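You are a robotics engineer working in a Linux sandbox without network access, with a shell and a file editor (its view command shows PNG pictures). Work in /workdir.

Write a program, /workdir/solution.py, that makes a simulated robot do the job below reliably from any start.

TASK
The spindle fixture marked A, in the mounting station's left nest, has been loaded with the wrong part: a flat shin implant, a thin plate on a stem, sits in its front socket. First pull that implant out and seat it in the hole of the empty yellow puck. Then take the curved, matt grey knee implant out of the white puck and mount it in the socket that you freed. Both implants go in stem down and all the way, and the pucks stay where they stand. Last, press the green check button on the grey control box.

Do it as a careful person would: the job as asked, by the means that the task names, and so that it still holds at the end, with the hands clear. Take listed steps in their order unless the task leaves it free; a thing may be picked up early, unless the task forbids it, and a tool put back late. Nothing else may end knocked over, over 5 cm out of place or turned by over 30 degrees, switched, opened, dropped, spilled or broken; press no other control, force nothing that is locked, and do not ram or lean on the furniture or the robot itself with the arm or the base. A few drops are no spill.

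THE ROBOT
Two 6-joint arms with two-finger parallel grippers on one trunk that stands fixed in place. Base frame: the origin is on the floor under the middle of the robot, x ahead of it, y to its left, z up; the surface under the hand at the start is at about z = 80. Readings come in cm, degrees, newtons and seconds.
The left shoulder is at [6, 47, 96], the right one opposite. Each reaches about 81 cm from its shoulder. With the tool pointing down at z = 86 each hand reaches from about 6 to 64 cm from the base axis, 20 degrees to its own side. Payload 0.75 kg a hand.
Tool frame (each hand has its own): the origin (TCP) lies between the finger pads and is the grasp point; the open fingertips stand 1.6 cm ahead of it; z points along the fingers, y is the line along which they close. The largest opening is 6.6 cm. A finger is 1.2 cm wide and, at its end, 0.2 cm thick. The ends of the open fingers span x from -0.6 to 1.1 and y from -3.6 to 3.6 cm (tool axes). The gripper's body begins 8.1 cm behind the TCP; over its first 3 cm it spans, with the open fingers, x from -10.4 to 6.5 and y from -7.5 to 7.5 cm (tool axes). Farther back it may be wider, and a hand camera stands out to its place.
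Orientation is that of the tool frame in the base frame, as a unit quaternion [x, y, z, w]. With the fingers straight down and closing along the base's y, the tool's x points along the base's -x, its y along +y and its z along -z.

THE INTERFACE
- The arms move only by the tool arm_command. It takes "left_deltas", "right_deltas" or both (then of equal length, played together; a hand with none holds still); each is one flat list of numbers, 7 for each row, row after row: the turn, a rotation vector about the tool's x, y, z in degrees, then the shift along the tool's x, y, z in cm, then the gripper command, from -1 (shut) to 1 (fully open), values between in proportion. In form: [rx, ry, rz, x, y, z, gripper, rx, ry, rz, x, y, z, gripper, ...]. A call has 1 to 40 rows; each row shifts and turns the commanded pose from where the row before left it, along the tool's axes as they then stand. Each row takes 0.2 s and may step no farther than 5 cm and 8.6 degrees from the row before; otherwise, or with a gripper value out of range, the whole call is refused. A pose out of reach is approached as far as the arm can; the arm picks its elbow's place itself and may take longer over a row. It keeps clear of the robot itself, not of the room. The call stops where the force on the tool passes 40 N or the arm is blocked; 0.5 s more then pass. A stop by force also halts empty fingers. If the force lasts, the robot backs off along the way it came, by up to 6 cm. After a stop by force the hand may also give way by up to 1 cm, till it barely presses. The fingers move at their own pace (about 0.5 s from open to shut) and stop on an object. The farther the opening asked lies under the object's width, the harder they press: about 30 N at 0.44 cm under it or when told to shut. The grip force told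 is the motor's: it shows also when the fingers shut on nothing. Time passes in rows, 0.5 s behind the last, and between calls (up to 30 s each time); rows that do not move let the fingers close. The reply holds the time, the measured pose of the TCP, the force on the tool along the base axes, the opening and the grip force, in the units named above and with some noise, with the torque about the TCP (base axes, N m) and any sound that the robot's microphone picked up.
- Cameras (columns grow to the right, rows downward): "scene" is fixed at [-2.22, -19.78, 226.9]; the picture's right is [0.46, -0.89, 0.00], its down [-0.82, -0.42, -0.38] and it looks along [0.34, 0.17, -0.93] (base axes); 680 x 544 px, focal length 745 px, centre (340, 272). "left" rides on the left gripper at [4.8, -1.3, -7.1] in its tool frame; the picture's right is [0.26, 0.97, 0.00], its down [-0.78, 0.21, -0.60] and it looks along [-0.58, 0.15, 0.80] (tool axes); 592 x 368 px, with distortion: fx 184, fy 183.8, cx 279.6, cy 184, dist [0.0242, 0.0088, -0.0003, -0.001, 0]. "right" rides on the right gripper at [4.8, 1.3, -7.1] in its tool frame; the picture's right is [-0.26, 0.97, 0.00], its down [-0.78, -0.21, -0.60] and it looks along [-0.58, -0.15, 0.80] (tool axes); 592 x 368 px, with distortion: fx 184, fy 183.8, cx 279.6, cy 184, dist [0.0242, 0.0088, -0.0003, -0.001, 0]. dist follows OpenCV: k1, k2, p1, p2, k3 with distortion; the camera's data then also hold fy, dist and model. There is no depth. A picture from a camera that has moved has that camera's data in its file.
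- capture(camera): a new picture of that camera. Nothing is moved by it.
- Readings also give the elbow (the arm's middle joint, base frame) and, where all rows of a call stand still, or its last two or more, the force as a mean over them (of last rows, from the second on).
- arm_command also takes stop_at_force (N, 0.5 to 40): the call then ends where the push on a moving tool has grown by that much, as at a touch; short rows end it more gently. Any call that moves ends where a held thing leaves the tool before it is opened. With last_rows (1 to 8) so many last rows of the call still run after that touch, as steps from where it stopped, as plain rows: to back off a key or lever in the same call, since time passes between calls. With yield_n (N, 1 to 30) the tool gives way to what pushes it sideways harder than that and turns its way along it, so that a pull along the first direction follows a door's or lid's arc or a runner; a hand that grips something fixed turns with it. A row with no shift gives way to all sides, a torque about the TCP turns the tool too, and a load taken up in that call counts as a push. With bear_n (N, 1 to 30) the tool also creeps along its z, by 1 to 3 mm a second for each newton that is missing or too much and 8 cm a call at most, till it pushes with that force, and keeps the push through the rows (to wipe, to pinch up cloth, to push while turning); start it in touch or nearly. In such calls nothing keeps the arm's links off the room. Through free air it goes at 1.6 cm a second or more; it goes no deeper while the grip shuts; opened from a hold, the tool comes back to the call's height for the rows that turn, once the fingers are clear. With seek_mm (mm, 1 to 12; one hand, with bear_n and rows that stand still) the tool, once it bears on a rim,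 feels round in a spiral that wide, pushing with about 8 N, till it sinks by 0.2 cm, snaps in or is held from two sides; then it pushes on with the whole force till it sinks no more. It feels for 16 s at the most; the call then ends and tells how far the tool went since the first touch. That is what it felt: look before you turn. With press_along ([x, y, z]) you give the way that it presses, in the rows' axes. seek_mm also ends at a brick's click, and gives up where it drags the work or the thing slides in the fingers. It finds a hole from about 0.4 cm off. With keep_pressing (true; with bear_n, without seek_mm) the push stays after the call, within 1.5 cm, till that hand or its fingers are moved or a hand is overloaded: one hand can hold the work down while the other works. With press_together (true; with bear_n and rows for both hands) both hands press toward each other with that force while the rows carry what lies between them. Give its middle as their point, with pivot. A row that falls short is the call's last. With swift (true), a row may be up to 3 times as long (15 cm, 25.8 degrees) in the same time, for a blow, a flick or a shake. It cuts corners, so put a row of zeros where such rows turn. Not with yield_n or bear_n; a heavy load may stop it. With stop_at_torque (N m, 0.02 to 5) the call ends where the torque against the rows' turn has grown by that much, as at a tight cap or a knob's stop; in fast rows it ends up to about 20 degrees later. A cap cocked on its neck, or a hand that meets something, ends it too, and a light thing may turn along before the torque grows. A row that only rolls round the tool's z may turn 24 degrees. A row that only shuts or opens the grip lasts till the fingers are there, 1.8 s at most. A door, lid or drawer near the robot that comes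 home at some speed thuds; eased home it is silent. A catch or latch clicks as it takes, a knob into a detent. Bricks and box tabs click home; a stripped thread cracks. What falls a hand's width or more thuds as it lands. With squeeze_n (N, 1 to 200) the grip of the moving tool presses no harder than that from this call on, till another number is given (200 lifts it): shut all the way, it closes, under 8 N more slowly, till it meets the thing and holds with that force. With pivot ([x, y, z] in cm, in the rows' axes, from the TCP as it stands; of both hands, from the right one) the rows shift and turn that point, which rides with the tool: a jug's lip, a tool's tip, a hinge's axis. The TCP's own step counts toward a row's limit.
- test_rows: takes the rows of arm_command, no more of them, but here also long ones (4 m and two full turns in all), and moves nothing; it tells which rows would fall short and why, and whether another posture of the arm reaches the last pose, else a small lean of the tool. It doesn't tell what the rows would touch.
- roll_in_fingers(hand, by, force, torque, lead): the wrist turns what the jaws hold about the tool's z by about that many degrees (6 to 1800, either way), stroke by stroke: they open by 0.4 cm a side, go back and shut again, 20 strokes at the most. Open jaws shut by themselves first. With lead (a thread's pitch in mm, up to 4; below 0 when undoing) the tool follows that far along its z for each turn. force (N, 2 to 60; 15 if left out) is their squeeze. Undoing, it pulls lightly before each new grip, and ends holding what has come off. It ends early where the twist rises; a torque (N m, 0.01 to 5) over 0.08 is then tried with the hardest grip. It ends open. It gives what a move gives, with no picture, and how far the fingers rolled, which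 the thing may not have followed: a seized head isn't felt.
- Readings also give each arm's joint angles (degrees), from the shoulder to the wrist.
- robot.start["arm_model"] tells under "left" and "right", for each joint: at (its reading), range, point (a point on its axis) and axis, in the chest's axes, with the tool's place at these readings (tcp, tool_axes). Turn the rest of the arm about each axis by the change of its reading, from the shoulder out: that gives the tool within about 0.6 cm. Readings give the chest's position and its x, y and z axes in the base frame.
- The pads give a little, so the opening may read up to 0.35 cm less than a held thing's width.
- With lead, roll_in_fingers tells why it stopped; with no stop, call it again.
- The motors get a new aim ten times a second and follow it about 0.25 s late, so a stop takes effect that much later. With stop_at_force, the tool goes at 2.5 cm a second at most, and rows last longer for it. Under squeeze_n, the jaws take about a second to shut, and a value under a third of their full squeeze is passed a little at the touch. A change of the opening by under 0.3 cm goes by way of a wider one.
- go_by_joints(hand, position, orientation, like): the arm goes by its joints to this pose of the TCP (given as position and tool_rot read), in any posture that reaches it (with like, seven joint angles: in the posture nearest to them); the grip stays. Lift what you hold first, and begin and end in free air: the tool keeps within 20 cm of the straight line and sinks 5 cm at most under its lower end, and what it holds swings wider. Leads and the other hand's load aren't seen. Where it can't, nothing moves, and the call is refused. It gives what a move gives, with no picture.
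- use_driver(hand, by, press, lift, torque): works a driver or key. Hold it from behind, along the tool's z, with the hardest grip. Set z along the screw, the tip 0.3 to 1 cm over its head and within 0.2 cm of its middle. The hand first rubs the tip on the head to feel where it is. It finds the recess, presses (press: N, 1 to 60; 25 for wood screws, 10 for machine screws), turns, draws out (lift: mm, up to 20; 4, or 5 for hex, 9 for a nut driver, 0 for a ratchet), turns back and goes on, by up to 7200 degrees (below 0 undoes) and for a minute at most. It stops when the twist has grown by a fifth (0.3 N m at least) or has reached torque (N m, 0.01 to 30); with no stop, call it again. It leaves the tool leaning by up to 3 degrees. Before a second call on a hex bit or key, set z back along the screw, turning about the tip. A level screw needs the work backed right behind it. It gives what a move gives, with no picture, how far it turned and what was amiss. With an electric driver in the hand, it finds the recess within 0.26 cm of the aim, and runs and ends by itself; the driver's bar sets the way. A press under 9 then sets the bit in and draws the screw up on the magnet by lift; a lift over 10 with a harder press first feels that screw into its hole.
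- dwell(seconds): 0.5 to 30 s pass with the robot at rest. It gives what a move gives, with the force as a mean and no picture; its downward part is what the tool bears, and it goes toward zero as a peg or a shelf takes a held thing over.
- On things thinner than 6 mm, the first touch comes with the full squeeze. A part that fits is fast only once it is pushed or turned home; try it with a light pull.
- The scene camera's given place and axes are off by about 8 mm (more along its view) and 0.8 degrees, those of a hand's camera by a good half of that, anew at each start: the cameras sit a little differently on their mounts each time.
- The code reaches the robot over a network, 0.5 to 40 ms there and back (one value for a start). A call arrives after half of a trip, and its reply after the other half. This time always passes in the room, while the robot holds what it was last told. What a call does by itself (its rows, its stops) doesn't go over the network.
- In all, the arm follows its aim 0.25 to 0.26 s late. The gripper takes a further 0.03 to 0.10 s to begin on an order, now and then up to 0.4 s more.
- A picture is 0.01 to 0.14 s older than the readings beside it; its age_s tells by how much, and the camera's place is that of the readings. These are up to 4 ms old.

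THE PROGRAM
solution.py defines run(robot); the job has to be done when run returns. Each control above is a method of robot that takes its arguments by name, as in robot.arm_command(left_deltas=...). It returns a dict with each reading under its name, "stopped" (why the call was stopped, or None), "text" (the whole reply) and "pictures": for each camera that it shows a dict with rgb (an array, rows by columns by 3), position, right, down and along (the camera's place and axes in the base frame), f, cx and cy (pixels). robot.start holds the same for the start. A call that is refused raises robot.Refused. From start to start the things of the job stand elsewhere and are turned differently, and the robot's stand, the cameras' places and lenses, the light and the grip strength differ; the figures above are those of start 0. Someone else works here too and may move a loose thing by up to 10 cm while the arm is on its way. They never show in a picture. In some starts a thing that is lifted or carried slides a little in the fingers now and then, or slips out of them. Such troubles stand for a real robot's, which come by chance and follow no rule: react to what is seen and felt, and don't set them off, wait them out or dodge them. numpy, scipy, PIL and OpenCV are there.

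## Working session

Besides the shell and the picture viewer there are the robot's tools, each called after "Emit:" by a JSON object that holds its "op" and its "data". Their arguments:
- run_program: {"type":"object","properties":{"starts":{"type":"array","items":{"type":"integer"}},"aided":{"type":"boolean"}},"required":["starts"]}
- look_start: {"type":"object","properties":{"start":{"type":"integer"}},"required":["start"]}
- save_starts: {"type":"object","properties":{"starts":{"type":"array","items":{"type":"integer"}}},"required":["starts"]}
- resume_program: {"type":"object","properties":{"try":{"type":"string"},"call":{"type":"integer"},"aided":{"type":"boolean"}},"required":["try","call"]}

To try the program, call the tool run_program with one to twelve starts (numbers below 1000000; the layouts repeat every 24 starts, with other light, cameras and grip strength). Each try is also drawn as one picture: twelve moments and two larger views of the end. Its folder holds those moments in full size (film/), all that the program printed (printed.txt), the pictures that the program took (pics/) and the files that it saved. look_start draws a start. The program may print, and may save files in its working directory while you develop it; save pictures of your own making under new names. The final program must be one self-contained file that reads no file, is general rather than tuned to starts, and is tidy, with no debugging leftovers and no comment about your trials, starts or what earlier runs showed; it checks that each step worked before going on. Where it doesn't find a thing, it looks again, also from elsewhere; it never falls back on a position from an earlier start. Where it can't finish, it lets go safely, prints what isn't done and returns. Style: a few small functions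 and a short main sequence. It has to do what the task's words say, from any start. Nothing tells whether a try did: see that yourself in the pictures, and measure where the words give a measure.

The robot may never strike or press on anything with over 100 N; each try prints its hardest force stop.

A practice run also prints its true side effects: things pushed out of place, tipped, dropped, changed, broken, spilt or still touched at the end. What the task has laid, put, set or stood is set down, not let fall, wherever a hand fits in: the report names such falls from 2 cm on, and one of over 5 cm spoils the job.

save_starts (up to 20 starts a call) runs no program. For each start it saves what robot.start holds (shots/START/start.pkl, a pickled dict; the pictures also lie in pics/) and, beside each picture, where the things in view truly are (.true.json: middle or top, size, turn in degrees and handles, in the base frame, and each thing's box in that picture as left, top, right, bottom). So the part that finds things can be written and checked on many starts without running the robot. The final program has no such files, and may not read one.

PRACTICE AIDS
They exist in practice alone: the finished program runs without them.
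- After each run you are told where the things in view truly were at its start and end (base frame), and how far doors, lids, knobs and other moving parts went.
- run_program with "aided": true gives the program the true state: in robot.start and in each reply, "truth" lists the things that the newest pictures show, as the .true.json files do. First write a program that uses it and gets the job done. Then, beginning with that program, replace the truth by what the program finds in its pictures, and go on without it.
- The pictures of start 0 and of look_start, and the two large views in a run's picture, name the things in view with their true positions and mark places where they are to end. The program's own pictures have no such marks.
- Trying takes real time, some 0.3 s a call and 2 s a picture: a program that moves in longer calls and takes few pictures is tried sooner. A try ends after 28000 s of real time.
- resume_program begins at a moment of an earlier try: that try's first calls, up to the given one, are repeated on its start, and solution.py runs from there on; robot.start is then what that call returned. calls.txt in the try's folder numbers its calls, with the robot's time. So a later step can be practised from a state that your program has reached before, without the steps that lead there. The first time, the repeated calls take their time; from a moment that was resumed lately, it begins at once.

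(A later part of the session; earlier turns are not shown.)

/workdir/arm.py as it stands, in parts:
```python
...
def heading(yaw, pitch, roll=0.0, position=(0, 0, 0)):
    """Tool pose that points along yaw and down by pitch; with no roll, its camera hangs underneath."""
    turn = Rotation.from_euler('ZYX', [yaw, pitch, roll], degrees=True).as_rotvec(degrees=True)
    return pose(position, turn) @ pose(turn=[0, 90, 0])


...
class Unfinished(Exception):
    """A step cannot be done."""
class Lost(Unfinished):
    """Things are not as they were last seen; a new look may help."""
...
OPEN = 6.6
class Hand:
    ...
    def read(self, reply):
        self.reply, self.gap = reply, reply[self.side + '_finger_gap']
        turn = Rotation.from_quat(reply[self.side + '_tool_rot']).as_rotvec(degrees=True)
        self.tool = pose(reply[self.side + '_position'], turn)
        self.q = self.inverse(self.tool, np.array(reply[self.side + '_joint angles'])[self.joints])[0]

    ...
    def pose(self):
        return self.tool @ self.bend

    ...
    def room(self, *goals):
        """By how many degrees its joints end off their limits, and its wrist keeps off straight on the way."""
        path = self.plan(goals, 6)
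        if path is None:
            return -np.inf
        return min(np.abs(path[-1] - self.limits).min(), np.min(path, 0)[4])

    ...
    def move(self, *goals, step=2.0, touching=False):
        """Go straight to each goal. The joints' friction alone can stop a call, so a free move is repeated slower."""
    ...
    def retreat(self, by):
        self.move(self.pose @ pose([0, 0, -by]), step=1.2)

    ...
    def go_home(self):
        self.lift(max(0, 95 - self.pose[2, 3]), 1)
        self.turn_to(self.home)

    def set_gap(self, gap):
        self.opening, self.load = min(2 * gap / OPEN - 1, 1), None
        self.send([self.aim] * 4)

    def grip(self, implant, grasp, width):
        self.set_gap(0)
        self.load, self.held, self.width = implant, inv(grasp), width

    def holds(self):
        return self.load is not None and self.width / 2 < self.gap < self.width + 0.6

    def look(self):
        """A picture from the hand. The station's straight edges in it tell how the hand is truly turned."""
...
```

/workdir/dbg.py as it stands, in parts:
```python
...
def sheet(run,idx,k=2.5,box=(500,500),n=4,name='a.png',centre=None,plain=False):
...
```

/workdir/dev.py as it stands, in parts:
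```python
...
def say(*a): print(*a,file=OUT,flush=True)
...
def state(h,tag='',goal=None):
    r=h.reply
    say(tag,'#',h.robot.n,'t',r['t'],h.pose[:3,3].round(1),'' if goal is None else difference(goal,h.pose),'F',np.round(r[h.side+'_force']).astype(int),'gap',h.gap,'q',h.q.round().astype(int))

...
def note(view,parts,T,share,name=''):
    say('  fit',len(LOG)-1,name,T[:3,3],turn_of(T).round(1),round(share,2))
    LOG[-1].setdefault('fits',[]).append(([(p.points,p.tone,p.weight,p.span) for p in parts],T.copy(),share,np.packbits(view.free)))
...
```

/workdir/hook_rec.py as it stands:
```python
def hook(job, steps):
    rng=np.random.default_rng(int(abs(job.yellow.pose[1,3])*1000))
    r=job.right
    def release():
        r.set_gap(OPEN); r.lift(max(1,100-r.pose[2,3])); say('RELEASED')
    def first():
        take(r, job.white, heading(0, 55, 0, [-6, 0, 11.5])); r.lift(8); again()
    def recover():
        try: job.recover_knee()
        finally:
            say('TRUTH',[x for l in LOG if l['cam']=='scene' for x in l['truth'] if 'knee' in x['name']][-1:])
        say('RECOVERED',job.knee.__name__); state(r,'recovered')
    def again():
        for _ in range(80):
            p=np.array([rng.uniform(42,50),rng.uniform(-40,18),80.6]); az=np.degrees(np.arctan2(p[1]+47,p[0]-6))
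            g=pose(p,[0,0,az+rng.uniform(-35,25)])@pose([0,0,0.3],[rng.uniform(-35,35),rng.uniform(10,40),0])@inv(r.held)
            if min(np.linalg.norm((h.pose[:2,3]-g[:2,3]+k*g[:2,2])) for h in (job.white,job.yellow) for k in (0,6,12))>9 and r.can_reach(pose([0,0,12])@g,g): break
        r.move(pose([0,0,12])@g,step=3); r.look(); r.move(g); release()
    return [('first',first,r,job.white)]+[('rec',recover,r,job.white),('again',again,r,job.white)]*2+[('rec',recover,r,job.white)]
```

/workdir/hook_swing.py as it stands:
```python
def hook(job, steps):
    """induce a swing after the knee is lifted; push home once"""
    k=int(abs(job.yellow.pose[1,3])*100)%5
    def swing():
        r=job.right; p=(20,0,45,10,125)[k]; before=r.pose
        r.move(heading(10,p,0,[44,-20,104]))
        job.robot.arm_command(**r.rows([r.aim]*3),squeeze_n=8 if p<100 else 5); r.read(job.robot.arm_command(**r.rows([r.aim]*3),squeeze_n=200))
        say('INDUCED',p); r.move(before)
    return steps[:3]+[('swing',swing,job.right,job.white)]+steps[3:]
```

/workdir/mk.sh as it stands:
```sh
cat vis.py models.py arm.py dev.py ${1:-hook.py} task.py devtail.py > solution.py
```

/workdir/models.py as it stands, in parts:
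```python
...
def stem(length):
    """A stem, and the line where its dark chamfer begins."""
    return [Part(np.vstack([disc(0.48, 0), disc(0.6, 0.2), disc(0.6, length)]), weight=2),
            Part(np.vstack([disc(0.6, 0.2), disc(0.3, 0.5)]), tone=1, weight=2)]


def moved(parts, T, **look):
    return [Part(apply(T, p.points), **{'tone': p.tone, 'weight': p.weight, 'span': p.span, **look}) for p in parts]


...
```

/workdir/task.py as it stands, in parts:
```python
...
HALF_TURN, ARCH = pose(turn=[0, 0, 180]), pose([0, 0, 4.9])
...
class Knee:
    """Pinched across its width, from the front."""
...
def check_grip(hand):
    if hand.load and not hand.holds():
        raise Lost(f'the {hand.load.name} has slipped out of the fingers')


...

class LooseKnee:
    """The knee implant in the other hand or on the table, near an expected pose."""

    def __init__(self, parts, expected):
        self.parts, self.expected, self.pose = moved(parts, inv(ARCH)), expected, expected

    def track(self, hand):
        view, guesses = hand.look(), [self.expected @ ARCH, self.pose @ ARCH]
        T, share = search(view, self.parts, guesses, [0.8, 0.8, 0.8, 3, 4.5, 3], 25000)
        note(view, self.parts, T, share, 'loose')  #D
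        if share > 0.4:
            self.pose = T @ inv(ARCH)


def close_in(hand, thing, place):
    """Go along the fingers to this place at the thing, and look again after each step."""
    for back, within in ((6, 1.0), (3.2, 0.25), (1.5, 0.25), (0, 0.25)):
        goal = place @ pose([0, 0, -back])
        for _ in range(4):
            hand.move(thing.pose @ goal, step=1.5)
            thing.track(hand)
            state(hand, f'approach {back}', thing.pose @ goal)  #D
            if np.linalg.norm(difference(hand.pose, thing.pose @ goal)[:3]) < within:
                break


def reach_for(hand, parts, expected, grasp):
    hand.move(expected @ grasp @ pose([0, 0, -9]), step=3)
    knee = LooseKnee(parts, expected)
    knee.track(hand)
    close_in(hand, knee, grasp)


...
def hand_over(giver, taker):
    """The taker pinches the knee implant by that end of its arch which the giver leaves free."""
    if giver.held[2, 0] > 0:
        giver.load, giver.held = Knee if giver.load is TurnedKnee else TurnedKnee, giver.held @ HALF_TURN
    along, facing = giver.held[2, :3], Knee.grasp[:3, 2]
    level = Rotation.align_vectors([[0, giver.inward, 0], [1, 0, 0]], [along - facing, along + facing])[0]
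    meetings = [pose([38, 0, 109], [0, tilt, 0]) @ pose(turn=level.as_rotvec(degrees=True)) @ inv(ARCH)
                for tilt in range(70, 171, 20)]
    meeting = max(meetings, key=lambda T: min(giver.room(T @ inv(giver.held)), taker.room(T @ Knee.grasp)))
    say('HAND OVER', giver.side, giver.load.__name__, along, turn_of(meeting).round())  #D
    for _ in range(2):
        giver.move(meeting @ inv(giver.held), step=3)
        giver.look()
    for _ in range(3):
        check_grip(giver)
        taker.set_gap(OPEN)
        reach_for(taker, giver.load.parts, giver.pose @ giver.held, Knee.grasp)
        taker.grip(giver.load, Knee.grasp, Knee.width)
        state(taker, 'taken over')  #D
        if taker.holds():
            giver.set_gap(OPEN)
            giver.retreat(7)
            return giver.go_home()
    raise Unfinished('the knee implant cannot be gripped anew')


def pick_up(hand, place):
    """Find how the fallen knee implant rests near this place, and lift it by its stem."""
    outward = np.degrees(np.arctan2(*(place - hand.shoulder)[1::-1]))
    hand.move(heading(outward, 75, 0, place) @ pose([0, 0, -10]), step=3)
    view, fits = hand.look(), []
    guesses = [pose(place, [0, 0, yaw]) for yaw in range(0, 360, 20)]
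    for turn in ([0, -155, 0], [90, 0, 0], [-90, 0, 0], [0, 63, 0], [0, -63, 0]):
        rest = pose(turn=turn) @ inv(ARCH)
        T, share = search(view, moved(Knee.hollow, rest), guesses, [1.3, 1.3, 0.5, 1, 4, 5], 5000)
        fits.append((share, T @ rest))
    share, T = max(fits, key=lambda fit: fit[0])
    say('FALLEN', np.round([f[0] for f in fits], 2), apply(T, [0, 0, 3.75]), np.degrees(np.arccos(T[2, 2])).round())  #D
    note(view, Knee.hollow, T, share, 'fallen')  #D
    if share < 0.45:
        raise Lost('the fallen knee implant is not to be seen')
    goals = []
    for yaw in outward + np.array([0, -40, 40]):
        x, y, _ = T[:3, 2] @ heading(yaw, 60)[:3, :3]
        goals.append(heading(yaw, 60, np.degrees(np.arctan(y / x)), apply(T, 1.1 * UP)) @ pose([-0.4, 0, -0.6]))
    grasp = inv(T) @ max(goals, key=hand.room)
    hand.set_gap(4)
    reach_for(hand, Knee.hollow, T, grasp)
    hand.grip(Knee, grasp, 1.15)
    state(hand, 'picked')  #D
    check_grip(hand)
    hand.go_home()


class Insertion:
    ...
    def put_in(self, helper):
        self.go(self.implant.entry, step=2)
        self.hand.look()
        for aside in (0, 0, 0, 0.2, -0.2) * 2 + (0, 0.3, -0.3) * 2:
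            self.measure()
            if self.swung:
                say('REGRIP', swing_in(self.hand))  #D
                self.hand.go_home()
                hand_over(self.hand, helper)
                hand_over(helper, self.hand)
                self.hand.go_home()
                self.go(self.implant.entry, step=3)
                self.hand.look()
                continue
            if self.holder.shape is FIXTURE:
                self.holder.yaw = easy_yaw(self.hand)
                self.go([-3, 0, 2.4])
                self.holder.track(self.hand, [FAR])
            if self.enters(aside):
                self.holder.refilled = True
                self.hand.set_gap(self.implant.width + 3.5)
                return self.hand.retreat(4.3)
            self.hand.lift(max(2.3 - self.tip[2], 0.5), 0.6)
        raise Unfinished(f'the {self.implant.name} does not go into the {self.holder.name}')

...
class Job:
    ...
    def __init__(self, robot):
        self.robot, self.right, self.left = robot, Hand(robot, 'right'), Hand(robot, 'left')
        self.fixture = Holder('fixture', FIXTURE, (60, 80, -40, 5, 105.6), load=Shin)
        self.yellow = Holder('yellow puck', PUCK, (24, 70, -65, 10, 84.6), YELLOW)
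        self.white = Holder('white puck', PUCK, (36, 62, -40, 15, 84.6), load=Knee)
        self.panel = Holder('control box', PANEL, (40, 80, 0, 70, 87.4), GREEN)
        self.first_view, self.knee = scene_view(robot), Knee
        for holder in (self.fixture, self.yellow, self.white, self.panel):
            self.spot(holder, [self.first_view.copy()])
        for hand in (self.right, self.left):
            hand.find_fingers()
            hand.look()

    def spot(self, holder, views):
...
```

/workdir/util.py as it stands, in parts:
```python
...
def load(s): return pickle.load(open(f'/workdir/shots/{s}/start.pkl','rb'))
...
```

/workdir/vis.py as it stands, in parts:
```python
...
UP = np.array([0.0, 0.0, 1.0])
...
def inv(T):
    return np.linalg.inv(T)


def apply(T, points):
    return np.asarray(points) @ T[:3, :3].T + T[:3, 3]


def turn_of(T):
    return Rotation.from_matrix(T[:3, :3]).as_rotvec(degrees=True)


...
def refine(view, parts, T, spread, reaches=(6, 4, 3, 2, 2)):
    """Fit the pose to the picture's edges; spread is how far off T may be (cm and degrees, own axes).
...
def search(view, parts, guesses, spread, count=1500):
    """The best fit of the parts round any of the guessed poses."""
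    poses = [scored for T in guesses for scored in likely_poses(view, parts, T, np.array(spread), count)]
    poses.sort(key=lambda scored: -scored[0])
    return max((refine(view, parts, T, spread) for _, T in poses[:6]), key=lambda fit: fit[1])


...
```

```bash
cd /workdir && cp task.py task_v51.py && cp arm.py arm_v51.py && python - <<'E'
s=open('task.py').read()
a=s.index('class LooseKnee:'); b=s.index('def close_in(')
s=s[:a]+'''class LooseKnee:
    """The knee implant in the other hand or on the table, near an expected pose."""

    def __init__(self, parts, expected):
        self.parts, self.pose = moved(parts, inv(ARCH)), expected

    def track(self, hand):
        view, before, spread = hand.look(), self.pose @ ARCH, [0.6, 0.6, 0.6, 3, 5, 3]
        fits = [refine(view, self.parts, before, spread)]
        for shift in [(0, 0, 0), *product((-1.1, 1.1), repeat=3)]:
            fits.append(search(view, self.parts, [before @ pose(shift)], spread, 3000))
        T, share = max(fits, key=lambda fit: fit[1] - 0.04 * np.linalg.norm((fit[0] - before)[:3, 3]))
        note(view, self.parts, T, share, 'loose')  #D
        if share < 0.42:
            raise Lost('the knee implant is not to be seen')
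        self.pose = T @ inv(ARCH)


'''+s[b:]
a=s.index("    meeting = max(meetings"); b=s.index('    goals = []\n')
s=s[:a]+'''    meetings.sort(key=lambda T: -min(giver.room(T @ inv(giver.held)), taker.room(T @ Knee.grasp)))
    for meeting in meetings[:3]:
        say('HAND OVER', giver.side, giver.load.__name__, along, turn_of(meeting).round())  #D
        for _ in range(2):
            giver.move(meeting @ inv(giver.held), step=3)
            giver.look()
        check_grip(giver)
        with suppress(Lost):
            reach_for(taker, giver.load.parts, giver.pose @ giver.held, Knee.grasp)
            taker.grip(giver.load, Knee.grasp, Knee.width)
        state(taker, 'taken over')  #D
        done = taker.holds()
        (giver if done else taker).leave()
        if done:
            return
    raise Unfinished('the knee implant cannot be gripped anew')


def fallen_pose(view, place):
    """How the knee implant rests near this place: on its arch, on a side or on its stem."""
    fits = []
    for turn in ([0, -142, 0], [0, -158, 0], [0, -174, 0], [90, 0, 0], [-90, 0, 0], [0, 63, 0], [0, -63, 0]):
        rest = pose(turn=turn) @ inv(ARCH)
        for yaws in np.arange(0, 360, 20).reshape(-1, 3):
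            guesses = [pose(place, yaw * UP) for yaw in yaws]
            T, share = search(view, moved(Knee.hollow, rest), guesses, [1.1, 1.1, 0.4, 1, 4, 5], 3000)
            fits.append((share, T @ rest))
    share, T = max(fits, key=lambda fit: fit[0])
    say('FALLEN', apply(T, [0, 0, 3.75]), np.degrees(np.arccos(T[2, 2])).round())  #D
    note(view, Knee.hollow, T, share, 'fallen')  #D
    if share < 0.5:
        raise Lost('the fallen knee implant is not to be seen')
    return T


def pick_up(hand, place):
    """Lift the fallen knee implant by its stem."""
    outward = np.degrees(np.arctan2(*(place - hand.shoulder)[1::-1]))
    hand.move(heading(outward, 75, 0, place) @ pose([0, 0, -10]), step=3)
    T = fallen_pose(hand.look(), place)
'''+s[b:]
s=s.replace('''                self.hand.go_home()
                hand_over(self.hand, helper)
''','''                self.hand.retreat(12)
                self.hand.go_home()
                hand_over(self.hand, helper)
''')
s=s.replace('''        for hand in (self.right, self.left):
            hand.set_gap(OPEN)
            hand.go_home()
''','''        for hand in (self.right, self.left):
            hand.set_gap(OPEN)
            hand.go_home()
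''')
open('task.py','w').write(s)
s=open('arm.py').read()
s=s.replace('''    def set_gap(self, gap):''','''    def leave(self):
        self.set_gap(OPEN)
        self.retreat(7)
        self.go_home()

    def set_gap(self, gap):''')
open('arm.py','w').write(s)
E
sed -n '/^def hand_over/,/^class Insertion/p' task.py; sh mk.sh hook_rec.py; python -c "import solution"; git diff --no-index --stat task_v49.py task.py | tail -1; sed -n '/^def between/,/^class Insertion/p' task_v49.py
```

```text
def hand_over(giver, taker):
    """The taker pinches the knee implant by that end of its arch which the giver leaves free."""
    if giver.held[2, 0] > 0:
        giver.load, giver.held = Knee if giver.load is TurnedKnee else TurnedKnee, giver.held @ HALF_TURN
    along, facing = giver.held[2, :3], Knee.grasp[:3, 2]
    level = Rotation.align_vectors([[0, giver.inward, 0], [1, 0, 0]], [along - facing, along + facing])[0]
    meetings = [pose([38, 0, 109], [0, tilt, 0]) @ pose(turn=level.as_rotvec(degrees=True)) @ inv(ARCH)
                for tilt in range(70, 171, 20)]
    meetings.sort(key=lambda T: -min(giver.room(T @ inv(giver.held)), taker.room(T @ Knee.grasp)))
    for meeting in meetings[:3]:
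        say('HAND OVER', giver.side, giver.load.__name__, along, turn_of(meeting).round())  #D
        for _ in range(2):
            giver.move(meeting @ inv(giver.held), step=3)
            giver.look()
        check_grip(giver)
        with suppress(Lost):
            reach_for(taker, giver.load.parts, giver.pose @ giver.held, Knee.grasp)
            taker.grip(giver.load, Knee.grasp, Knee.width)
        state(taker, 'taken over')  #D
        done = taker.holds()
        (giver if done else taker).leave()
        if done:
            return
    raise Unfinished('the knee implant cannot be gripped anew')


def fallen_pose(view, place):
    """How the knee implant rests near this place: on its arch, on a side or on its stem."""
    fits = []
    for turn in ([0, -142, 0], [0, -158, 0], [0, -174, 0], [90, 0, 0], [-90, 0, 0], [0, 63, 0], [0, -63, 0]):
        rest = pose(turn=turn) @ inv(ARCH)
        for yaws in np.arange(0, 360, 20).reshape(-1, 3):
            guesses = [pose(place, yaw * UP) for yaw in yaws]
            T, share = search(view, moved(Knee.hollow, rest), guesses, [1.1, 1.1, 0.4, 1, 4, 5], 3000)
            fits.append((share, T @ rest))
    share, T = max(fits, key=lambda fit: fit[0])
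    say('FALLEN', apply(T, [0, 0, 3.75]), np.degrees(np.arccos(T[2, 2])).round())  #D
    note(view, Knee.hollow, T, share, 'fallen')  #D
    if share < 0.5:
        raise Lost('the fallen knee implant is not to be seen')
    return T


def pick_up(hand, place):
    """Lift the fallen knee implant by its stem."""
    outward = np.degrees(np.arctan2(*(place - hand.shoulder)[1::-1]))
    hand.move(heading(outward, 75, 0, place) @ pose([0, 0, -10]), step=3)
    T = fallen_pose(hand.look(), place)
    goals = []
    for yaw in outward + np.array([0, -40, 40]):
        x, y, _ = T[:3, 2] @ heading(yaw, 60)[:3, :3]
        goals.append(heading(yaw, 60, np.degrees(np.arctan(y / x)), apply(T, 1.1 * UP)) @ pose([-0.4, 0, -0.6]))
    grasp = inv(T) @ max(goals, key=hand.room)
    hand.set_gap(4)
    reach_for(hand, Knee.hollow, T, grasp)
    hand.grip(Knee, grasp, 1.15)
    state(hand, 'picked')  #D
    check_grip(hand)
    hand.go_home()


class Insertion:bash: git: command not found
```

Emit:
{"op": "run_program", "data": {"starts": [1,12,16,3], "aided": true}}

```text
start 1: the program ran to its end; ended at 276 s after 98 calls; force stops 3, the hardest at 40 N; side effects: none; picture: runs/052_start1/film.png
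truly, at the start (base frame, cm): flat shin implant middle [69.4, -19.0, 105.6], turned -90.0 degrees; yellow puck socket top [40.5, -28.4, 82.0], turned -93.0 degrees; matt knee implant middle [44.0, -11.0, 85.9], turned -90.0 degrees; fixture A socket 1 top [69.5, -19.0, 103.0], turned -90.0 degrees; check button middle [61.7, 35.0, 86.8], slid to -0.0 (shut 0.0, open 0.5); carrier puck middle [40.5, -28.4, 82.3], turned -93.0 degrees; emergency stop button middle [62.7, 52.8, 88.7], slid to 0.0 (shut 0.0, open 0.9); nest selector switch middle [62.0, 46.5, 87.1], turned to -40.0 degrees (shut -40.0, open 40.0); turn button middle [61.7, 40.5, 86.8], slid to -0.0 (shut 0.0, open 0.5)
truly, at the end (base frame, cm): flat shin implant middle [69.4, -19.0, 105.6], turned -90.0 degrees; yellow puck socket top [40.5, -28.4, 82.0], turned -93.0 degrees; matt knee implant middle [52.9, -33.7, 83.7], turned -68.0 degrees; fixture A socket 1 top [69.5, -19.0, 103.0], turned -90.0 degrees; check button middle [61.7, 35.0, 86.8], slid to -0.0 (shut 0.0, open 0.5); carrier puck middle [40.5, -28.4, 82.3], turned -93.0 degrees; catch tray middle [60.5, -20.0, 80.7], turned -90.0 degrees; catch tray middle [60.5, -52.0, 80.7], turned -90.0 degrees; carrier puck middle [44.1, -11.0, 82.3], turned -90.0 degrees; left turning nest middle [75.0, -19.0, 95.9], turned to -0.0 degrees (shut 0.0, open 360.0); right turning nest middle [75.0, -51.0, 95.9], turned to 0.0 degrees (shut 0.0, open 360.0); middle table drawer middle [47.0, -24.3, 66.5], slid to 0.0 (shut 0.0, open 38.0); spindle fixture middle [75.0, -19.0, 119.0], turned -90.0 degrees
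truly, parts that move: check button slides from 0 (shut) to 5 (open) mm: -0 at the start, -0 to -0 on the way, -0 at the end; emergency stop button slides from 0 (shut) to 9 (open) mm: 0 at the start, 0 to 0 on the way, 0 at the end; nest selector switch turns from -40 (shut) to 40 (open) degrees: -40 at the start, -40 to -40 on the way, -40 at the end; turn button slides from 0 (shut) to 5 (open) mm: -0 at the start, -0 to -0 on the way, -0 at the end; middle table drawer slides from 0 (shut) to 380 (open) mm: 0 at the start, 0 to 0 on the way, 0 at the end; left turning nest turns from 0 (shut) to 360 (open) degrees: -0 at the start, -0 to -0 on the way, -0 at the end; left table drawer slides from 0 (shut) to 380 (open) mm: 0 at the start, 0 to 0 on the way, 0 at the end; right turning nest turns from 0 (shut) to 360 (open) degrees: 0 at the start, 0 to 0 on the way, 0 at the end
Stopped: the fallen knee implant is not to be seen. Not done: rec; again; rec; again; rec

start 12: the program ran to its end; ended at 317 s after 103 calls; force stops 0; side effects: none; picture: runs/052_start12/film.png
truly, at the start (base frame, cm): flat shin implant middle [69.3, -24.0, 105.6], turned -90.0 degrees; yellow puck socket top [42.0, -43.6, 82.0], turned 172.0 degrees; matt knee implant middle [44.0, -16.0, 85.9], turned -90.0 degrees; fixture A socket 1 top [69.5, -24.0, 103.0], turned -90.0 degrees; check button middle [61.7, 30.0, 86.8], slid to -0.0 (shut 0.0, open 0.5); emergency stop button middle [62.7, 47.8, 88.7], slid to 0.0 (shut 0.0, open 0.9); nest selector switch middle [62.0, 41.5, 87.1], turned to -40.0 degrees (shut -40.0, open 40.0); turn button middle [61.7, 35.5, 86.8], slid to -0.0 (shut 0.0, open 0.5)
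truly, at the end (base frame, cm): flat shin implant middle [69.3, -24.0, 105.6], turned -90.0 degrees; yellow puck socket top [42.0, -43.6, 82.0], turned 172.0 degrees; matt knee implant middle [51.4, 8.2, 83.8], turned -2.0 degrees; fixture A socket 1 top [69.5, -24.0, 103.0], turned -90.0 degrees; check button middle [61.7, 30.0, 86.8], slid to -0.0 (shut 0.0, open 0.5); socket tray middle [66.5, 9.0, 81.7], turned -90.0 degrees; left table drawer middle [47.0, 17.2, 66.5], slid to 0.0 (shut 0.0, open 38.0); carrier puck middle [44.0, -16.0, 82.3], turned -90.0 degrees; turn button middle [61.7, 35.5, 86.8], slid to -0.0 (shut 0.0, open 0.5); nest selector switch middle [62.0, 41.5, 87.1], turned to -40.0 degrees (shut -40.0, open 40.0); reset button middle [67.7, 41.5, 86.8], slid to -0.0 (shut 0.0, open 0.5); catch tray middle [60.5, -25.0, 80.7], turned -90.0 degrees; emergency stop button middle [62.7, 47.8, 88.7], slid to 0.0 (shut 0.0, open 0.9); part type switch middle [73.3, 41.5, 87.1], turned to -40.0 degrees (shut -40.0, open 40.0); spindle fixture middle [86.5, 6.0, 101.0], turned -70.0 degrees
truly, parts that move: check button slides from 0 (shut) to 5 (open) mm: -0 at the start, -0 to -0 on the way, -0 at the end; emergency stop button slides from 0 (shut) to 9 (open) mm: 0 at the start, 0 to 0 on the way, 0 at the end; nest selector switch turns from -40 (shut) to 40 (open) degrees: -40 at the start, -40 to -40 on the way, -40 at the end; turn button slides from 0 (shut) to 5 (open) mm: -0 at the start, -0 to -0 on the way, -0 at the end; middle table drawer slides from 0 (shut) to 380 (open) mm: 0 at the start, 0 to 0 on the way, 0 at the end; left turning nest turns from 0 (shut) to 360 (open) degrees: -0 at the start, -0 to -0 on the way, -0 at the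 end; left table drawer slides from 0 (shut) to 380 (open) mm: 0 at the start, 0 to 0 on the way, 0 at the end; reset button slides from 0 (shut) to 5 (open) mm: -0 at the start, -0 to -0 on the way, -0 at the end
Stopped: the knee implant is not to be seen. Not done: rec; again; rec; again; rec

start 16: the program ran to its end; ended at 466 s after 184 calls; force stops 0; side effects: casting is still touched; picture: runs/052_start16/film.png
truly, at the start (base frame, cm): flat shin implant middle [69.4, -19.0, 105.6], turned -90.0 degrees; yellow puck socket top [43.1, -23.4, 82.0], turned -32.0 degrees; matt knee implant middle [44.0, -11.0, 85.9], turned -90.0 degrees; check button middle [61.7, 35.0, 86.8], slid to -0.0 (shut 0.0, open 0.5); emergency stop button middle [62.7, 52.8, 88.7], slid to 0.0 (shut 0.0, open 0.9); nest selector switch middle [62.0, 46.5, 87.1], turned to -40.0 degrees (shut -40.0, open 40.0); turn button middle [61.7, 40.5, 86.8], slid to -0.0 (shut 0.0, open 0.5); carrier puck middle [43.1, -23.4, 82.3], turned -32.0 degrees
truly, at the end (base frame, cm): flat shin implant middle [69.4, -19.0, 105.6], turned -90.0 degrees; yellow puck socket top [43.1, -23.4, 82.0], turned -32.0 degrees; matt knee implant middle [29.4, -46.5, 113.7], turned 88.0 degrees; check button middle [61.7, 35.0, 86.8], slid to -0.0 (shut 0.0, open 0.5); emergency stop button middle [62.7, 52.8, 88.7], slid to 0.0 (shut 0.0, open 0.9); nest selector switch middle [62.0, 46.5, 87.1], turned to -40.0 degrees (shut -40.0, open 40.0); carrier puck middle [43.1, -23.4, 82.3], turned -32.0 degrees; turn button middle [61.7, 40.5, 86.8], slid to -0.0 (shut 0.0, open 0.5)
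truly, parts that move: check button slides from 0 (shut) to 5 (open) mm: -0 at the start, -0 to -0 on the way, -0 at the end; emergency stop button slides from 0 (shut) to 9 (open) mm: 0 at the start, 0 to 0 on the way, 0 at the end; nest selector switch turns from -40 (shut) to 40 (open) degrees: -40 at the start, -40 to -40 on the way, -40 at the end; turn button slides from 0 (shut) to 5 (open) mm: -0 at the start, -0 to -0 on the way, -0 at the end; middle table drawer slides from 0 (shut) to 380 (open) mm: 0 at the start, 0 to 0 on the way, 0 at the end; left turning nest turns from 0 (shut) to 360 (open) degrees: -0 at the start, -0 to -0 on the way, -0 at the end; left table drawer slides from 0 (shut) to 380 (open) mm: 0 at the start, 0 to 0 on the way, 0 at the end; reset button slides from 0 (shut) to 5 (open) mm: -0 at the start, -0 to -0 on the way, -0 at the end

start 3: the program ran to its end; ended at 45 s after 34 calls; force stops 4, the hardest at 40 N; side effects: casting is still touched; picture: runs/052_start3/film.png
truly, at the start (base frame, cm): flat shin implant middle [69.4, -19.0, 105.6], turned -90.0 degrees; yellow puck socket top [39.2, -26.3, 82.0], turned 52.0 degrees; matt knee implant middle [44.0, -11.0, 85.9], turned -90.0 degrees; check button middle [61.7, 35.0, 86.8], slid to -0.0 (shut 0.0, open 0.5); carrier puck middle [39.2, -26.3, 82.3], turned 52.0 degrees; emergency stop button middle [62.7, 52.8, 88.7], slid to 0.0 (shut 0.0, open 0.9); nest selector switch middle [62.0, 46.5, 87.1], turned to -40.0 degrees (shut -40.0, open 40.0); turn button middle [61.7, 40.5, 86.8], slid to -0.0 (shut 0.0, open 0.5)
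truly, at the end (base frame, cm): flat shin implant middle [69.4, -19.0, 105.6], turned -90.0 degrees; yellow puck socket top [39.2, -26.3, 82.0], turned 52.0 degrees; matt knee implant middle [42.7, 3.7, 93.9], turned -48.0 degrees; fixture A socket 1 top [69.5, -19.0, 103.0], turned -90.0 degrees; check button middle [61.7, 35.0, 86.8], slid to -0.0 (shut 0.0, open 0.5); carrier puck middle [44.0, -10.9, 82.3], turned -90.0 degrees; socket tray middle [66.5, 14.0, 81.7], turned -90.0 degrees; carrier puck middle [39.2, -26.3, 82.3], turned 52.0 degrees; catch tray middle [60.5, -20.0, 80.7], turned -90.0 degrees; left table drawer middle [47.0, 22.2, 66.5], slid to 0.0 (shut 0.0, open 38.0); left turning nest middle [75.0, -19.0, 95.9], turned to -0.0 degrees (shut 0.0, open 360.0); middle table drawer middle [47.0, -24.3, 66.5], slid to 0.0 (shut 0.0, open 38.0); turn button middle [61.7, 40.5, 86.8], slid to -0.0 (shut 0.0, open 0.5)
truly, parts that move: check button slides from 0 (shut) to 5 (open) mm: -0 at the start, -0 to -0 on the way, -0 at the end; emergency stop button slides from 0 (shut) to 9 (open) mm: 0 at the start, 0 to 0 on the way, 0 at the end; nest selector switch turns from -40 (shut) to 40 (open) degrees: -40 at the start, -40 to -40 on the way, -40 at the end; turn button slides from 0 (shut) to 5 (open) mm: -0 at the start, -0 to -0 on the way, -0 at the end; middle table drawer slides from 0 (shut) to 380 (open) mm: 0 at the start, 0 to 0 on the way, 0 at the end; left turning nest turns from 0 (shut) to 360 (open) degrees: -0 at the start, -0 to -0 on the way, -0 at the end; left table drawer slides from 0 (shut) to 380 (open) mm: 0 at the start, 0 to 0 on the way, 0 at the end
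Stopped: a place is out of the right hand's reach. Not done: first; rec; again; rec; again; rec
```

```bash
cd /workdir && for s in 1 12 16 3; do echo == $s; grep -v "^approach" runs/052_start$s/dev.txt | sed -e "s/'name': 'matt knee implant', //; s/'size': \[[^]]*\], //; s/, 'foot_top_z.*//" | awk '/RELEASED|!!/{p=1} p' | awk '/ loose /{printf "%s:%s ", $2, $NF; next} {print}' | cut -c1-230 | head -42; done
```

```text
== 1
RELEASED
darker [ 51.  -33.5  82.9] 0.23002072
FALLEN [ 53.54 -33.74  83.5 ] 154.0
  fit 15 fallen [ 54.99 -32.91  86.86] [  34.7 -150.5   10.4] 0.51
16:0.58 17:0.56 18:0.55 19:0.48    !! 49 arm_command ['stopped in row 2 (right hand): the force on the tool passed its limit at 40 N (the readings are from after the stop); the commanded pose is now the measured one']
   !! 50 arm_command ['stopped in row 4 (right hand): the force on the tool passed its limit at 40 N (the readings are from after the stop); the commanded pose is now the measured one']
   !! 51 arm_command ['stopped in row 5 (right hand): the force on the tool passed its limit at 40 N (the readings are from after the stop); the commanded pose is now the measured one']
TRUTH [{'centre': [52.9, -33.7, 83.7], 'yaw': -68.0, 'tilt': 149
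LOST the right arm is blocked
spot white puck [ 43.65 -11.49  84.72] 0.81
darker [ 51.25 -33.5   82.9 ] 0.2298394
FALLEN [ 53.91 -33.55  83.61] 150.0
  fit 24 fallen [ 55.56 -32.7   86.87] [  32.  -147.6   10.5] 0.49
TRUTH [{'centre': [52.9, -33.7, 83.7], 'yaw': -68.0, 'tilt': 149
LOST the fallen knee implant is not to be seen
spot white puck [ 44.92 -11.05  84.74] 0.85
darker [ 51.25 -33.75  82.9 ] 0.22998905
FALLEN [ 53.33 -34.19  81.6 ] 56.0
  fit 29 fallen [ 56.39 -33.67  79.49] [  3.4 -55.8  11.3] 0.49
TRUTH [{'centre': [52.9, -33.7, 83.7], 'yaw': -68.0, 'tilt': 149
LOST the fallen knee implant is not to be seen
spot white puck [ 41.06 -28.58  84.34] 0.98
darker [ 51.25 -33.75  82.9 ] 0.23013774
FALLEN [ 53.47 -33.69  83.66] 151.0
  fit 34 fallen [ 55.08 -32.89  86.95] [  29.5 -149.2   10.2] 0.47
TRUTH [{'centre': [52.9, -33.7, 83.7], 'yaw': -68.0, 'tilt': 149
LOST the fallen knee implant is not to be seen
UNFINISHED the fallen knee implant is not to be seen
== 12
RELEASED
darker [51.    9.25 82.9 ] 0.22871226
FALLEN [51.82 10.61 82.86] 63.0
  fit 15 fallen [48.48 10.57 81.16] [ 0.5 63.1  1.9] 0.56
16:0.42 TRUTH [{'centre': [51.4, 9.7, 83.6], 'yaw': -5.0, 'tilt': 137
LOST the knee implant is not to be seen
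spot white puck [ 43.88 -16.    84.59] 0.91
darker [51.   9.5 82.9] 0.22851709
FALLEN [52.02 10.74 82.67] 62.0
  fit 21 fallen [48.7  10.68 80.92] [ 0.4 62.3  2.5] 0.55
22:0.39 TRUTH [{'centre': [51.4, 9.7, 83.6], 'yaw': -5.0, 'tilt': 137
LOST the knee implant is not to be seen
spot white puck [ 43.74 -15.91  84.87] 0.91
darker [51.    9.25 82.9 ] 0.2282699
FALLEN [51.7  10.74 82.86] 62.0
  fit 27 fallen [48.4  10.75 81.08] [-0.4 61.7 -0.8] 0.57
28:0.44 29:0.48 30:0.4 TRUTH [{'centre': [51.4, 9.7, 83.6], 'yaw': -5.0, 'tilt': 137
LOST the knee implant is not to be seen
spot white puck [ 43.7  -15.66  84.97] 0.92
darker [51.    7.75 82.9 ] 0.2728745
FALLEN [49.82  7.03 82.46] 64.0
  fit 35 fallen [49.87  3.64 80.84] [-51.1  48.9  78.7] 0.55
36:0.47 37:0.4 TRUTH [{'centre': [51.4, 8.2, 83.8], 'yaw': -2.0, 'tilt': 161
LOST the knee implant is not to be seen
UNFINISHED the knee implant is not to be seen
== 16
RELEASED
darker [53.75 12.75 82.9 ] 0.27945268
FALLEN [53.93 12.9  84.07] 162.0
  fit 15 fallen [55.01 12.46 87.63] [ -33.9 -158.5   -4.6] 0.64
16:0.63 17:0.6 18:0.59 19:0.57 20:0.56 picked # 51 t 112.7 [54.9 12.4 87.3]  F [-16  10   2] gap 1.11 q [35 36 78 -2 37  7]
HAND OVER left Knee [-0.73 -0.09  0.67] [107. 128. -59.]
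23:0.7 24:0.64 25:0.62 26:0.63 27:0.65 taken over # 68 t 149.9 [ 39.6  -1.9 108.8]  F [-13 -10  -1] gap 5.66 q [34 25 85 94 73 97]
TRUTH [{'centre': [53.8, 13.0, 83.8], 'yaw': -113.0, 'tilt': 161
RECOVERED Knee
recovered # 74 t 168.0 [ 29.7 -45.5 116.1]  F [12  2  5] gap 5.66 q [  0 -20  91   1 109   0]
RELEASED
darker [54.    8.25 82.9 ] 0.23616916
FALLEN [54.83  8.61 83.77] 149.0
  fit 30 fallen [56.74  8.48 86.99] [  -4.7 -149.1   -1.4] 0.61
31:0.62 32:0.6 33:0.61 34:0.58 35:0.54 picked # 101 t 256.2 [56.5  8.5 87. ]  F [-11   8   3] gap 1.13 q [37 44 64  1 42 19]
HAND OVER left Knee [-0.79 -0.29  0.53] [104. 125. -34.]
38:0.61 39:0.74 40:0.71 41:0.7 42:0.71 43:0.68 44:0.64 45:0.69 taken over # 124 t 306.3 [ 38.9  -2.6 110.4]  F [-5 -5  0] gap 5.62 q [36 16 89 83 61 88]
TRUTH [{'centre': [55.0, 8.7, 83.7], 'yaw': -92.0, 'tilt': 149
RECOVERED Knee
recovered # 130 t 325.6 [ 30.  -45.6 116.5]  F [10  2  2] gap 5.62 q [  0 -20  90   1 109   0]
RELEASED
darker [46.5 23.  82.9] 0.2247411
FALLEN [46.7  23.62 84.09] 174.0
  fit 48 fallen [46.85 24.02 87.82] [  97.1 -145.2    5.8] 0.69
49:0.68 50:0.68 51:0.68 52:0.68 53:0.63 picked # 157 t 405.1 [47.  23.9 87.5]  F [-1  2  5] gap 1.11 q [ 20  20 106  37  41 -67]
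HAND OVER left TurnedKnee [-0.27  0.33  0.9 ] [107. 103. -70.]
56:0.71 57:0.68 58:0.65 59:0.64 60:0.64 61:0.65 62:0.66 taken over # 178 t 447.6 [ 39.2  -2.3 111.1]  F [2 4 0] gap 5.62 q [ 39  14  82  60  56 125]
TRUTH [{'centre': [46.6, 23.6, 83.9], 'yaw': -23.0, 'tilt': 174
RECOVERED TurnedKnee
recovered # 184 t 465.9 [ 29.4 -45.6 116.1]  F [11  3  6] gap 5.62 q [  0 -20  91   1 109   0]
== 3
   !! 26 arm_command ['stopped in row 12 (right hand): the force on the tool passed its limit at 40 N (the readings are from after the stop); the commanded pose is now the measured one']
   !! 29 arm_command ['stopped in row 2 (right hand): the force on the tool passed its limit at 40 N (the readings are from after the stop); the commanded pose is now the measured one']
   !! 30 arm_command ['stopped in row 3 (right hand): the force on the tool passed its limit at 40 N (the readings are from after the stop); the commanded pose is now the measured one']
   !! 31 arm_command ['stopped in row 4 (right hand): the force on the tool passed its limit at 40 N (the readings are from after the stop); the commanded pose is now the measured one']
LOST the right arm is blocked
UNFINISHED a place is out of the right hand's reach
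```

```bash
cd /workdir && tail -22 runs/052_start3/dev.txt | cut -c1-200; sed -n 22,32p runs/052_start1/dev.txt | cut -c1-200; python -c "
from dbg import *
sheet('052_start12',[15,16,35,36],k=2,box=(480,480))" && cp mine/a.png mine/b.png; python -c "
from dbg import *
sheet('052_start1',[15,17,19,29],k=2,box=(480,480))"; python -c "
import cv2,numpy as np
cv2.imwrite('/workdir/mine/c.png',np.vstack([cv2.imread('/workdir/mine/b.png'),cv2.imread('/workdir/mine/a.png')]))"
```

```text
spot fixture [ 69.09 -19.55 105.15] 0.74
spot yellow puck [ 38.63 -26.67  84.33] 0.86
spot white puck [ 43.43 -11.36  84.4 ] 0.89
spot control box [61.29 34.73 86.92] 0.89
  fit 5 white puck [ 43.96 -10.75  84.23] [-0.1 -0.5 -0.5] 0.82
  fit 6 white puck [ 44.04 -11.21  84.23] [-0.  -0.2 -0.7] 0.83
approach 6 # 10 t 17.6 [ 36.3 -11.5  89.1] [-0.14 -0.41  0.05 -0.95 -0.18 -2.28] F [1 3 6] gap 6.58 q [ 73  29 113 -91  66 137]
  fit 7 white puck [ 44.06 -11.13  84.21] [-0.2 -0.1 -0.8] 0.82
approach 3.2 # 12 t 19.6 [ 39.  -11.1  88.1] [-0.12 -0.09  0.07 -0.2  -0.25 -0.36] F [ -6 -13   6] gap 6.58 q [ 69  31 111 -96  63 139]
  fit 8 white puck [ 44.08 -11.08  84.32] [-0.  -0.3 -1. ] 0.79
approach 1.5 # 14 t 21.2 [ 40.7 -11.1  87.5] [ 0.03 -0.09 -0.03  0.05  0.15  0.15] F [ -7 -13   7] gap 6.58 q [ 66  33 110 -98  60 139]
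  fit 9 white puck [ 44.02 -11.06  84.19] [-0.2  0.   0.1] 0.75
approach 0 # 16 t 22.9 [ 42.2 -11.   87. ] [ 0.08 -0.01  0.04  0.18 -0.03 -1.07] F [ -8 -13   6] gap 6.58 q [ 64  34 108 -99  60 139]
lift # 19 t 27.0 [ 42.2 -10.9  88.1] [ 0.03  0.12 -0.47 -0.13  0.08  0.15] F [  4   9 -13] gap 5.62 q [ 64  33 108 -99  59 137]
lift # 21 t 29.1 [ 42.1 -11.   90.1] [-0.08 -0.02 -0.39 -0.29  0.29 -0.04] F [  8  16 -13] gap 5.62 q [ 64  30 108 -96  59 134]
lift # 23 t 30.8 [ 42.1 -11.1  91.7] [-0.12 -0.1  -0.36 -0.51  0.5   0.07] F [  5  11 -13] gap 5.62 q [ 64  27 108 -95  58 131]
   !! 26 arm_command ['stopped in row 12 (right hand): the force on the tool passed its limit at 40 N (the readings are from after the stop); the commanded pose is now the measured one']
   !! 29 arm_command ['stopped in row 2 (right hand): the force on the tool passed its limit at 40 N (the readings are from after the stop); the commanded pose is now the measured one']
   !! 30 arm_command ['stopped in row 3 (right hand): the force on the tool passed its limit at 40 N (the readings are from after the stop); the commanded pose is now the measured one']
   !! 31 arm_command ['stopped in row 4 (right hand): the force on the tool passed its limit at 40 N (the readings are from after the stop); the commanded pose is now the measured one']
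LOST the right arm is blocked
UNFINISHED a place is out of the right hand's reach
  fit 17 loose [ 53.25 -34.11  82.75] [  28.9 -146.6    7.8] 0.56
approach 6 # 44 t 92.6 [ 53.8 -36.   91.9] [-0.08 -0.2  -0.15  0.4  -0.19  0.04] F [-17  -1  -2] gap 3.98 q [  4  20  94  30  55 -50]
  fit 18 loose [ 53.24 -33.85  82.82] [  29.2 -147.1    7.5] 0.55
approach 3.2 # 46 t 96.1 [ 54.3 -34.6  89.7] [-0.11 -0.14  0.04  0.39  0.54  0.15] F [-13  -2   1] gap 3.98 q [  6  23  94  30  52 -50]
  fit 19 loose [ 53.26 -33.79  82.9 ] [  29.4 -146.2    7.9] 0.48
approach 1.5 # 48 t 100.3 [ 54.9 -33.6  88.2] [-0.04  0.07  0.03  0.4  -0.84 -0.14] F [-15  -4   1] gap 3.98 q [  7  26  94  30  50 -50]
   !! 49 arm_command ['stopped in row 2 (right hand): the force on the tool passed its limit at 40 N (the readings are from after the stop); the commanded pose is now the measured one']
   !! 50 arm_command ['stopped in row 4 (right hand): the force on the tool passed its limit at 40 N (the readings are from after the stop); the commanded pose is now the measured one']
   !! 51 arm_command ['stopped in row 5 (right hand): the force on the tool passed its limit at 40 N (the readings are from after the stop); the commanded pose is now the measured one']
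TRUTH [{'name': 'matt knee implant', 'centre': [52.9, -33.7, 83.7], 'size': [6.0, 5.7, 7.8], 'yaw': -68.0, 'tilt': 149, 'foot_top_z': [78.9, 88.5]}]
LOST the right arm is blocked
```

View /workdir/mine/c.png

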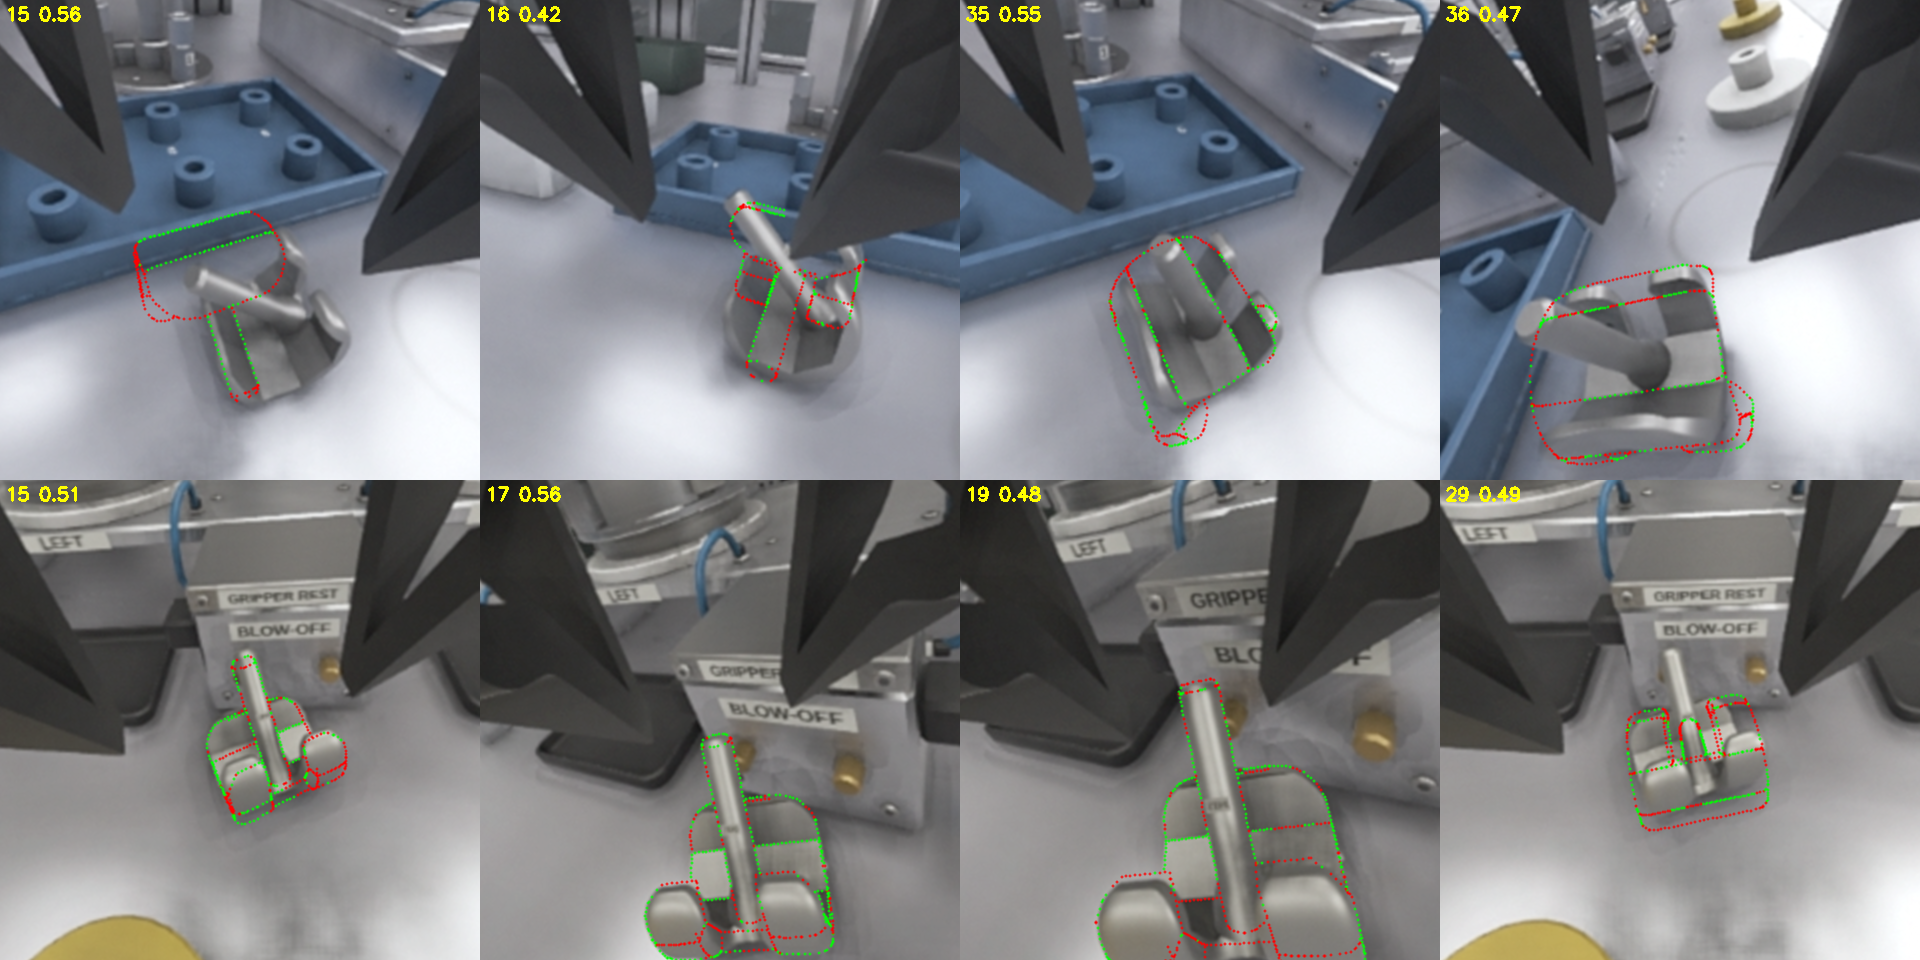

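```bash
cd /workdir && python - <<'E'
s=open('task.py').read()
s=s.replace("on its arch, on a side or on its stem.","on its arch or on a side.")
s=s.replace(", [0, 63, 0], [0, -63, 0]):","):")
s=s.replace("    if share < 0.5:\n        raise Lost('the fallen","    if share < 0.45:\n        raise Lost('the fallen")
a=s.index('    goals = []\n'); b=s.index('    grasp = inv(T) @ max(goals')
s=s[:a]+'''    goals, pitch = [], 45 if place[0] > 50 else 60
    for yaw in outward + np.array([0, -40, 40]):
        x, y, _ = T[:3, 2] @ heading(yaw, pitch)[:3, :3]
        goals.append(heading(yaw, pitch, np.degrees(np.arctan(y / x)), apply(T, 1.1 * UP)) @ pose([-0.4, 0, -0.6]))
'''+s[b:]
s=s.replace('"""Lift the fallen knee implant by its stem."""','"""Lift the fallen knee implant by its stem; near the station the hand comes in flatter."""')
open('task.py','w').write(s)
E
sh mk.sh hook_swing.py; python -c "import solution"; cat rep.py | head -40
```

```text
import sys,re,glob
from dbg import *
def errs(d):
    L=pickle.load(open(d+'/log.pkl','rb')); out={}; FX=[t for l in L if l['truth'] for t in l['truth'] if t['name']=='fixture A socket 1'][:1]
    for i,l in enumerate(L):
        if 'tip' not in l or not l['truth']: continue
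        th={t['name']:t for t in FX+l['truth']}; shin=l['name'][0]=='s'
        t=th.get('flat shin implant' if shin else 'matt knee implant'); h=th.get('yellow puck socket' if shin else 'fixture A socket 1')
        if not t or not h: continue
        R=pose(turn=[0,0,l['yaw']])[:3,:3]; m=[-0.15,0,2.6] if shin else [0,0,3.9]
        est=apply(l['tip'],m)-l['hole'][:3,3]; tr=np.array(t['centre'])-np.array(h['top'])-[0,0,2.6]
        out.setdefault(l['name'][:4],[]).append(np.r_[i,l['place'],(est-tr)@R,t['tilt'],np.degrees(np.arccos(min(1,l['tip'][2,2]))),tr@R-m,(l['tip'][:3,3]-l['hole'][:3,3])@R])
    return {k:np.array(v) for k,v in out.items()}
if __name__=='__main__':
  for d in sorted(glob.glob(f'runs/{sys.argv[1]}_start*'),key=lambda p:int(p.split('start')[1])):
    try: txt=open(d+'/dev.txt').read()
    except Exception as e: print(d,e); continue
    pecks=[len(re.findall(r'^put \[[^\]]*-0\.9 *\].*gap '+g,txt,re.M)) for g in ('0','[56]')]
    print(d[5:],'pecks',pecks,'t',open(d+'/calls.txt').read().split('\n')[-2].split()[1],[l[:100] for l in txt.split('\n') if re.search('!!|UNF|LOST|REGRIP|INDUCED|SLID',l) and 'click' not in l])
    if len(sys.argv)>2:
        for l in txt.split('\n'):
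            if re.match('SEEN|MEAS',l): print('     ',re.sub(' +',' ',l).replace(' implant',''))
    for k,v in errs(d).items():
        v=v[np.abs(v[:,3]-0.6)<0.01]
        if len(v): print('     ',k,len(v),'bias',v[:,4:7].mean(0),'sd',v[:,4:7].std(0),'tilt',v[:,7].max())
```

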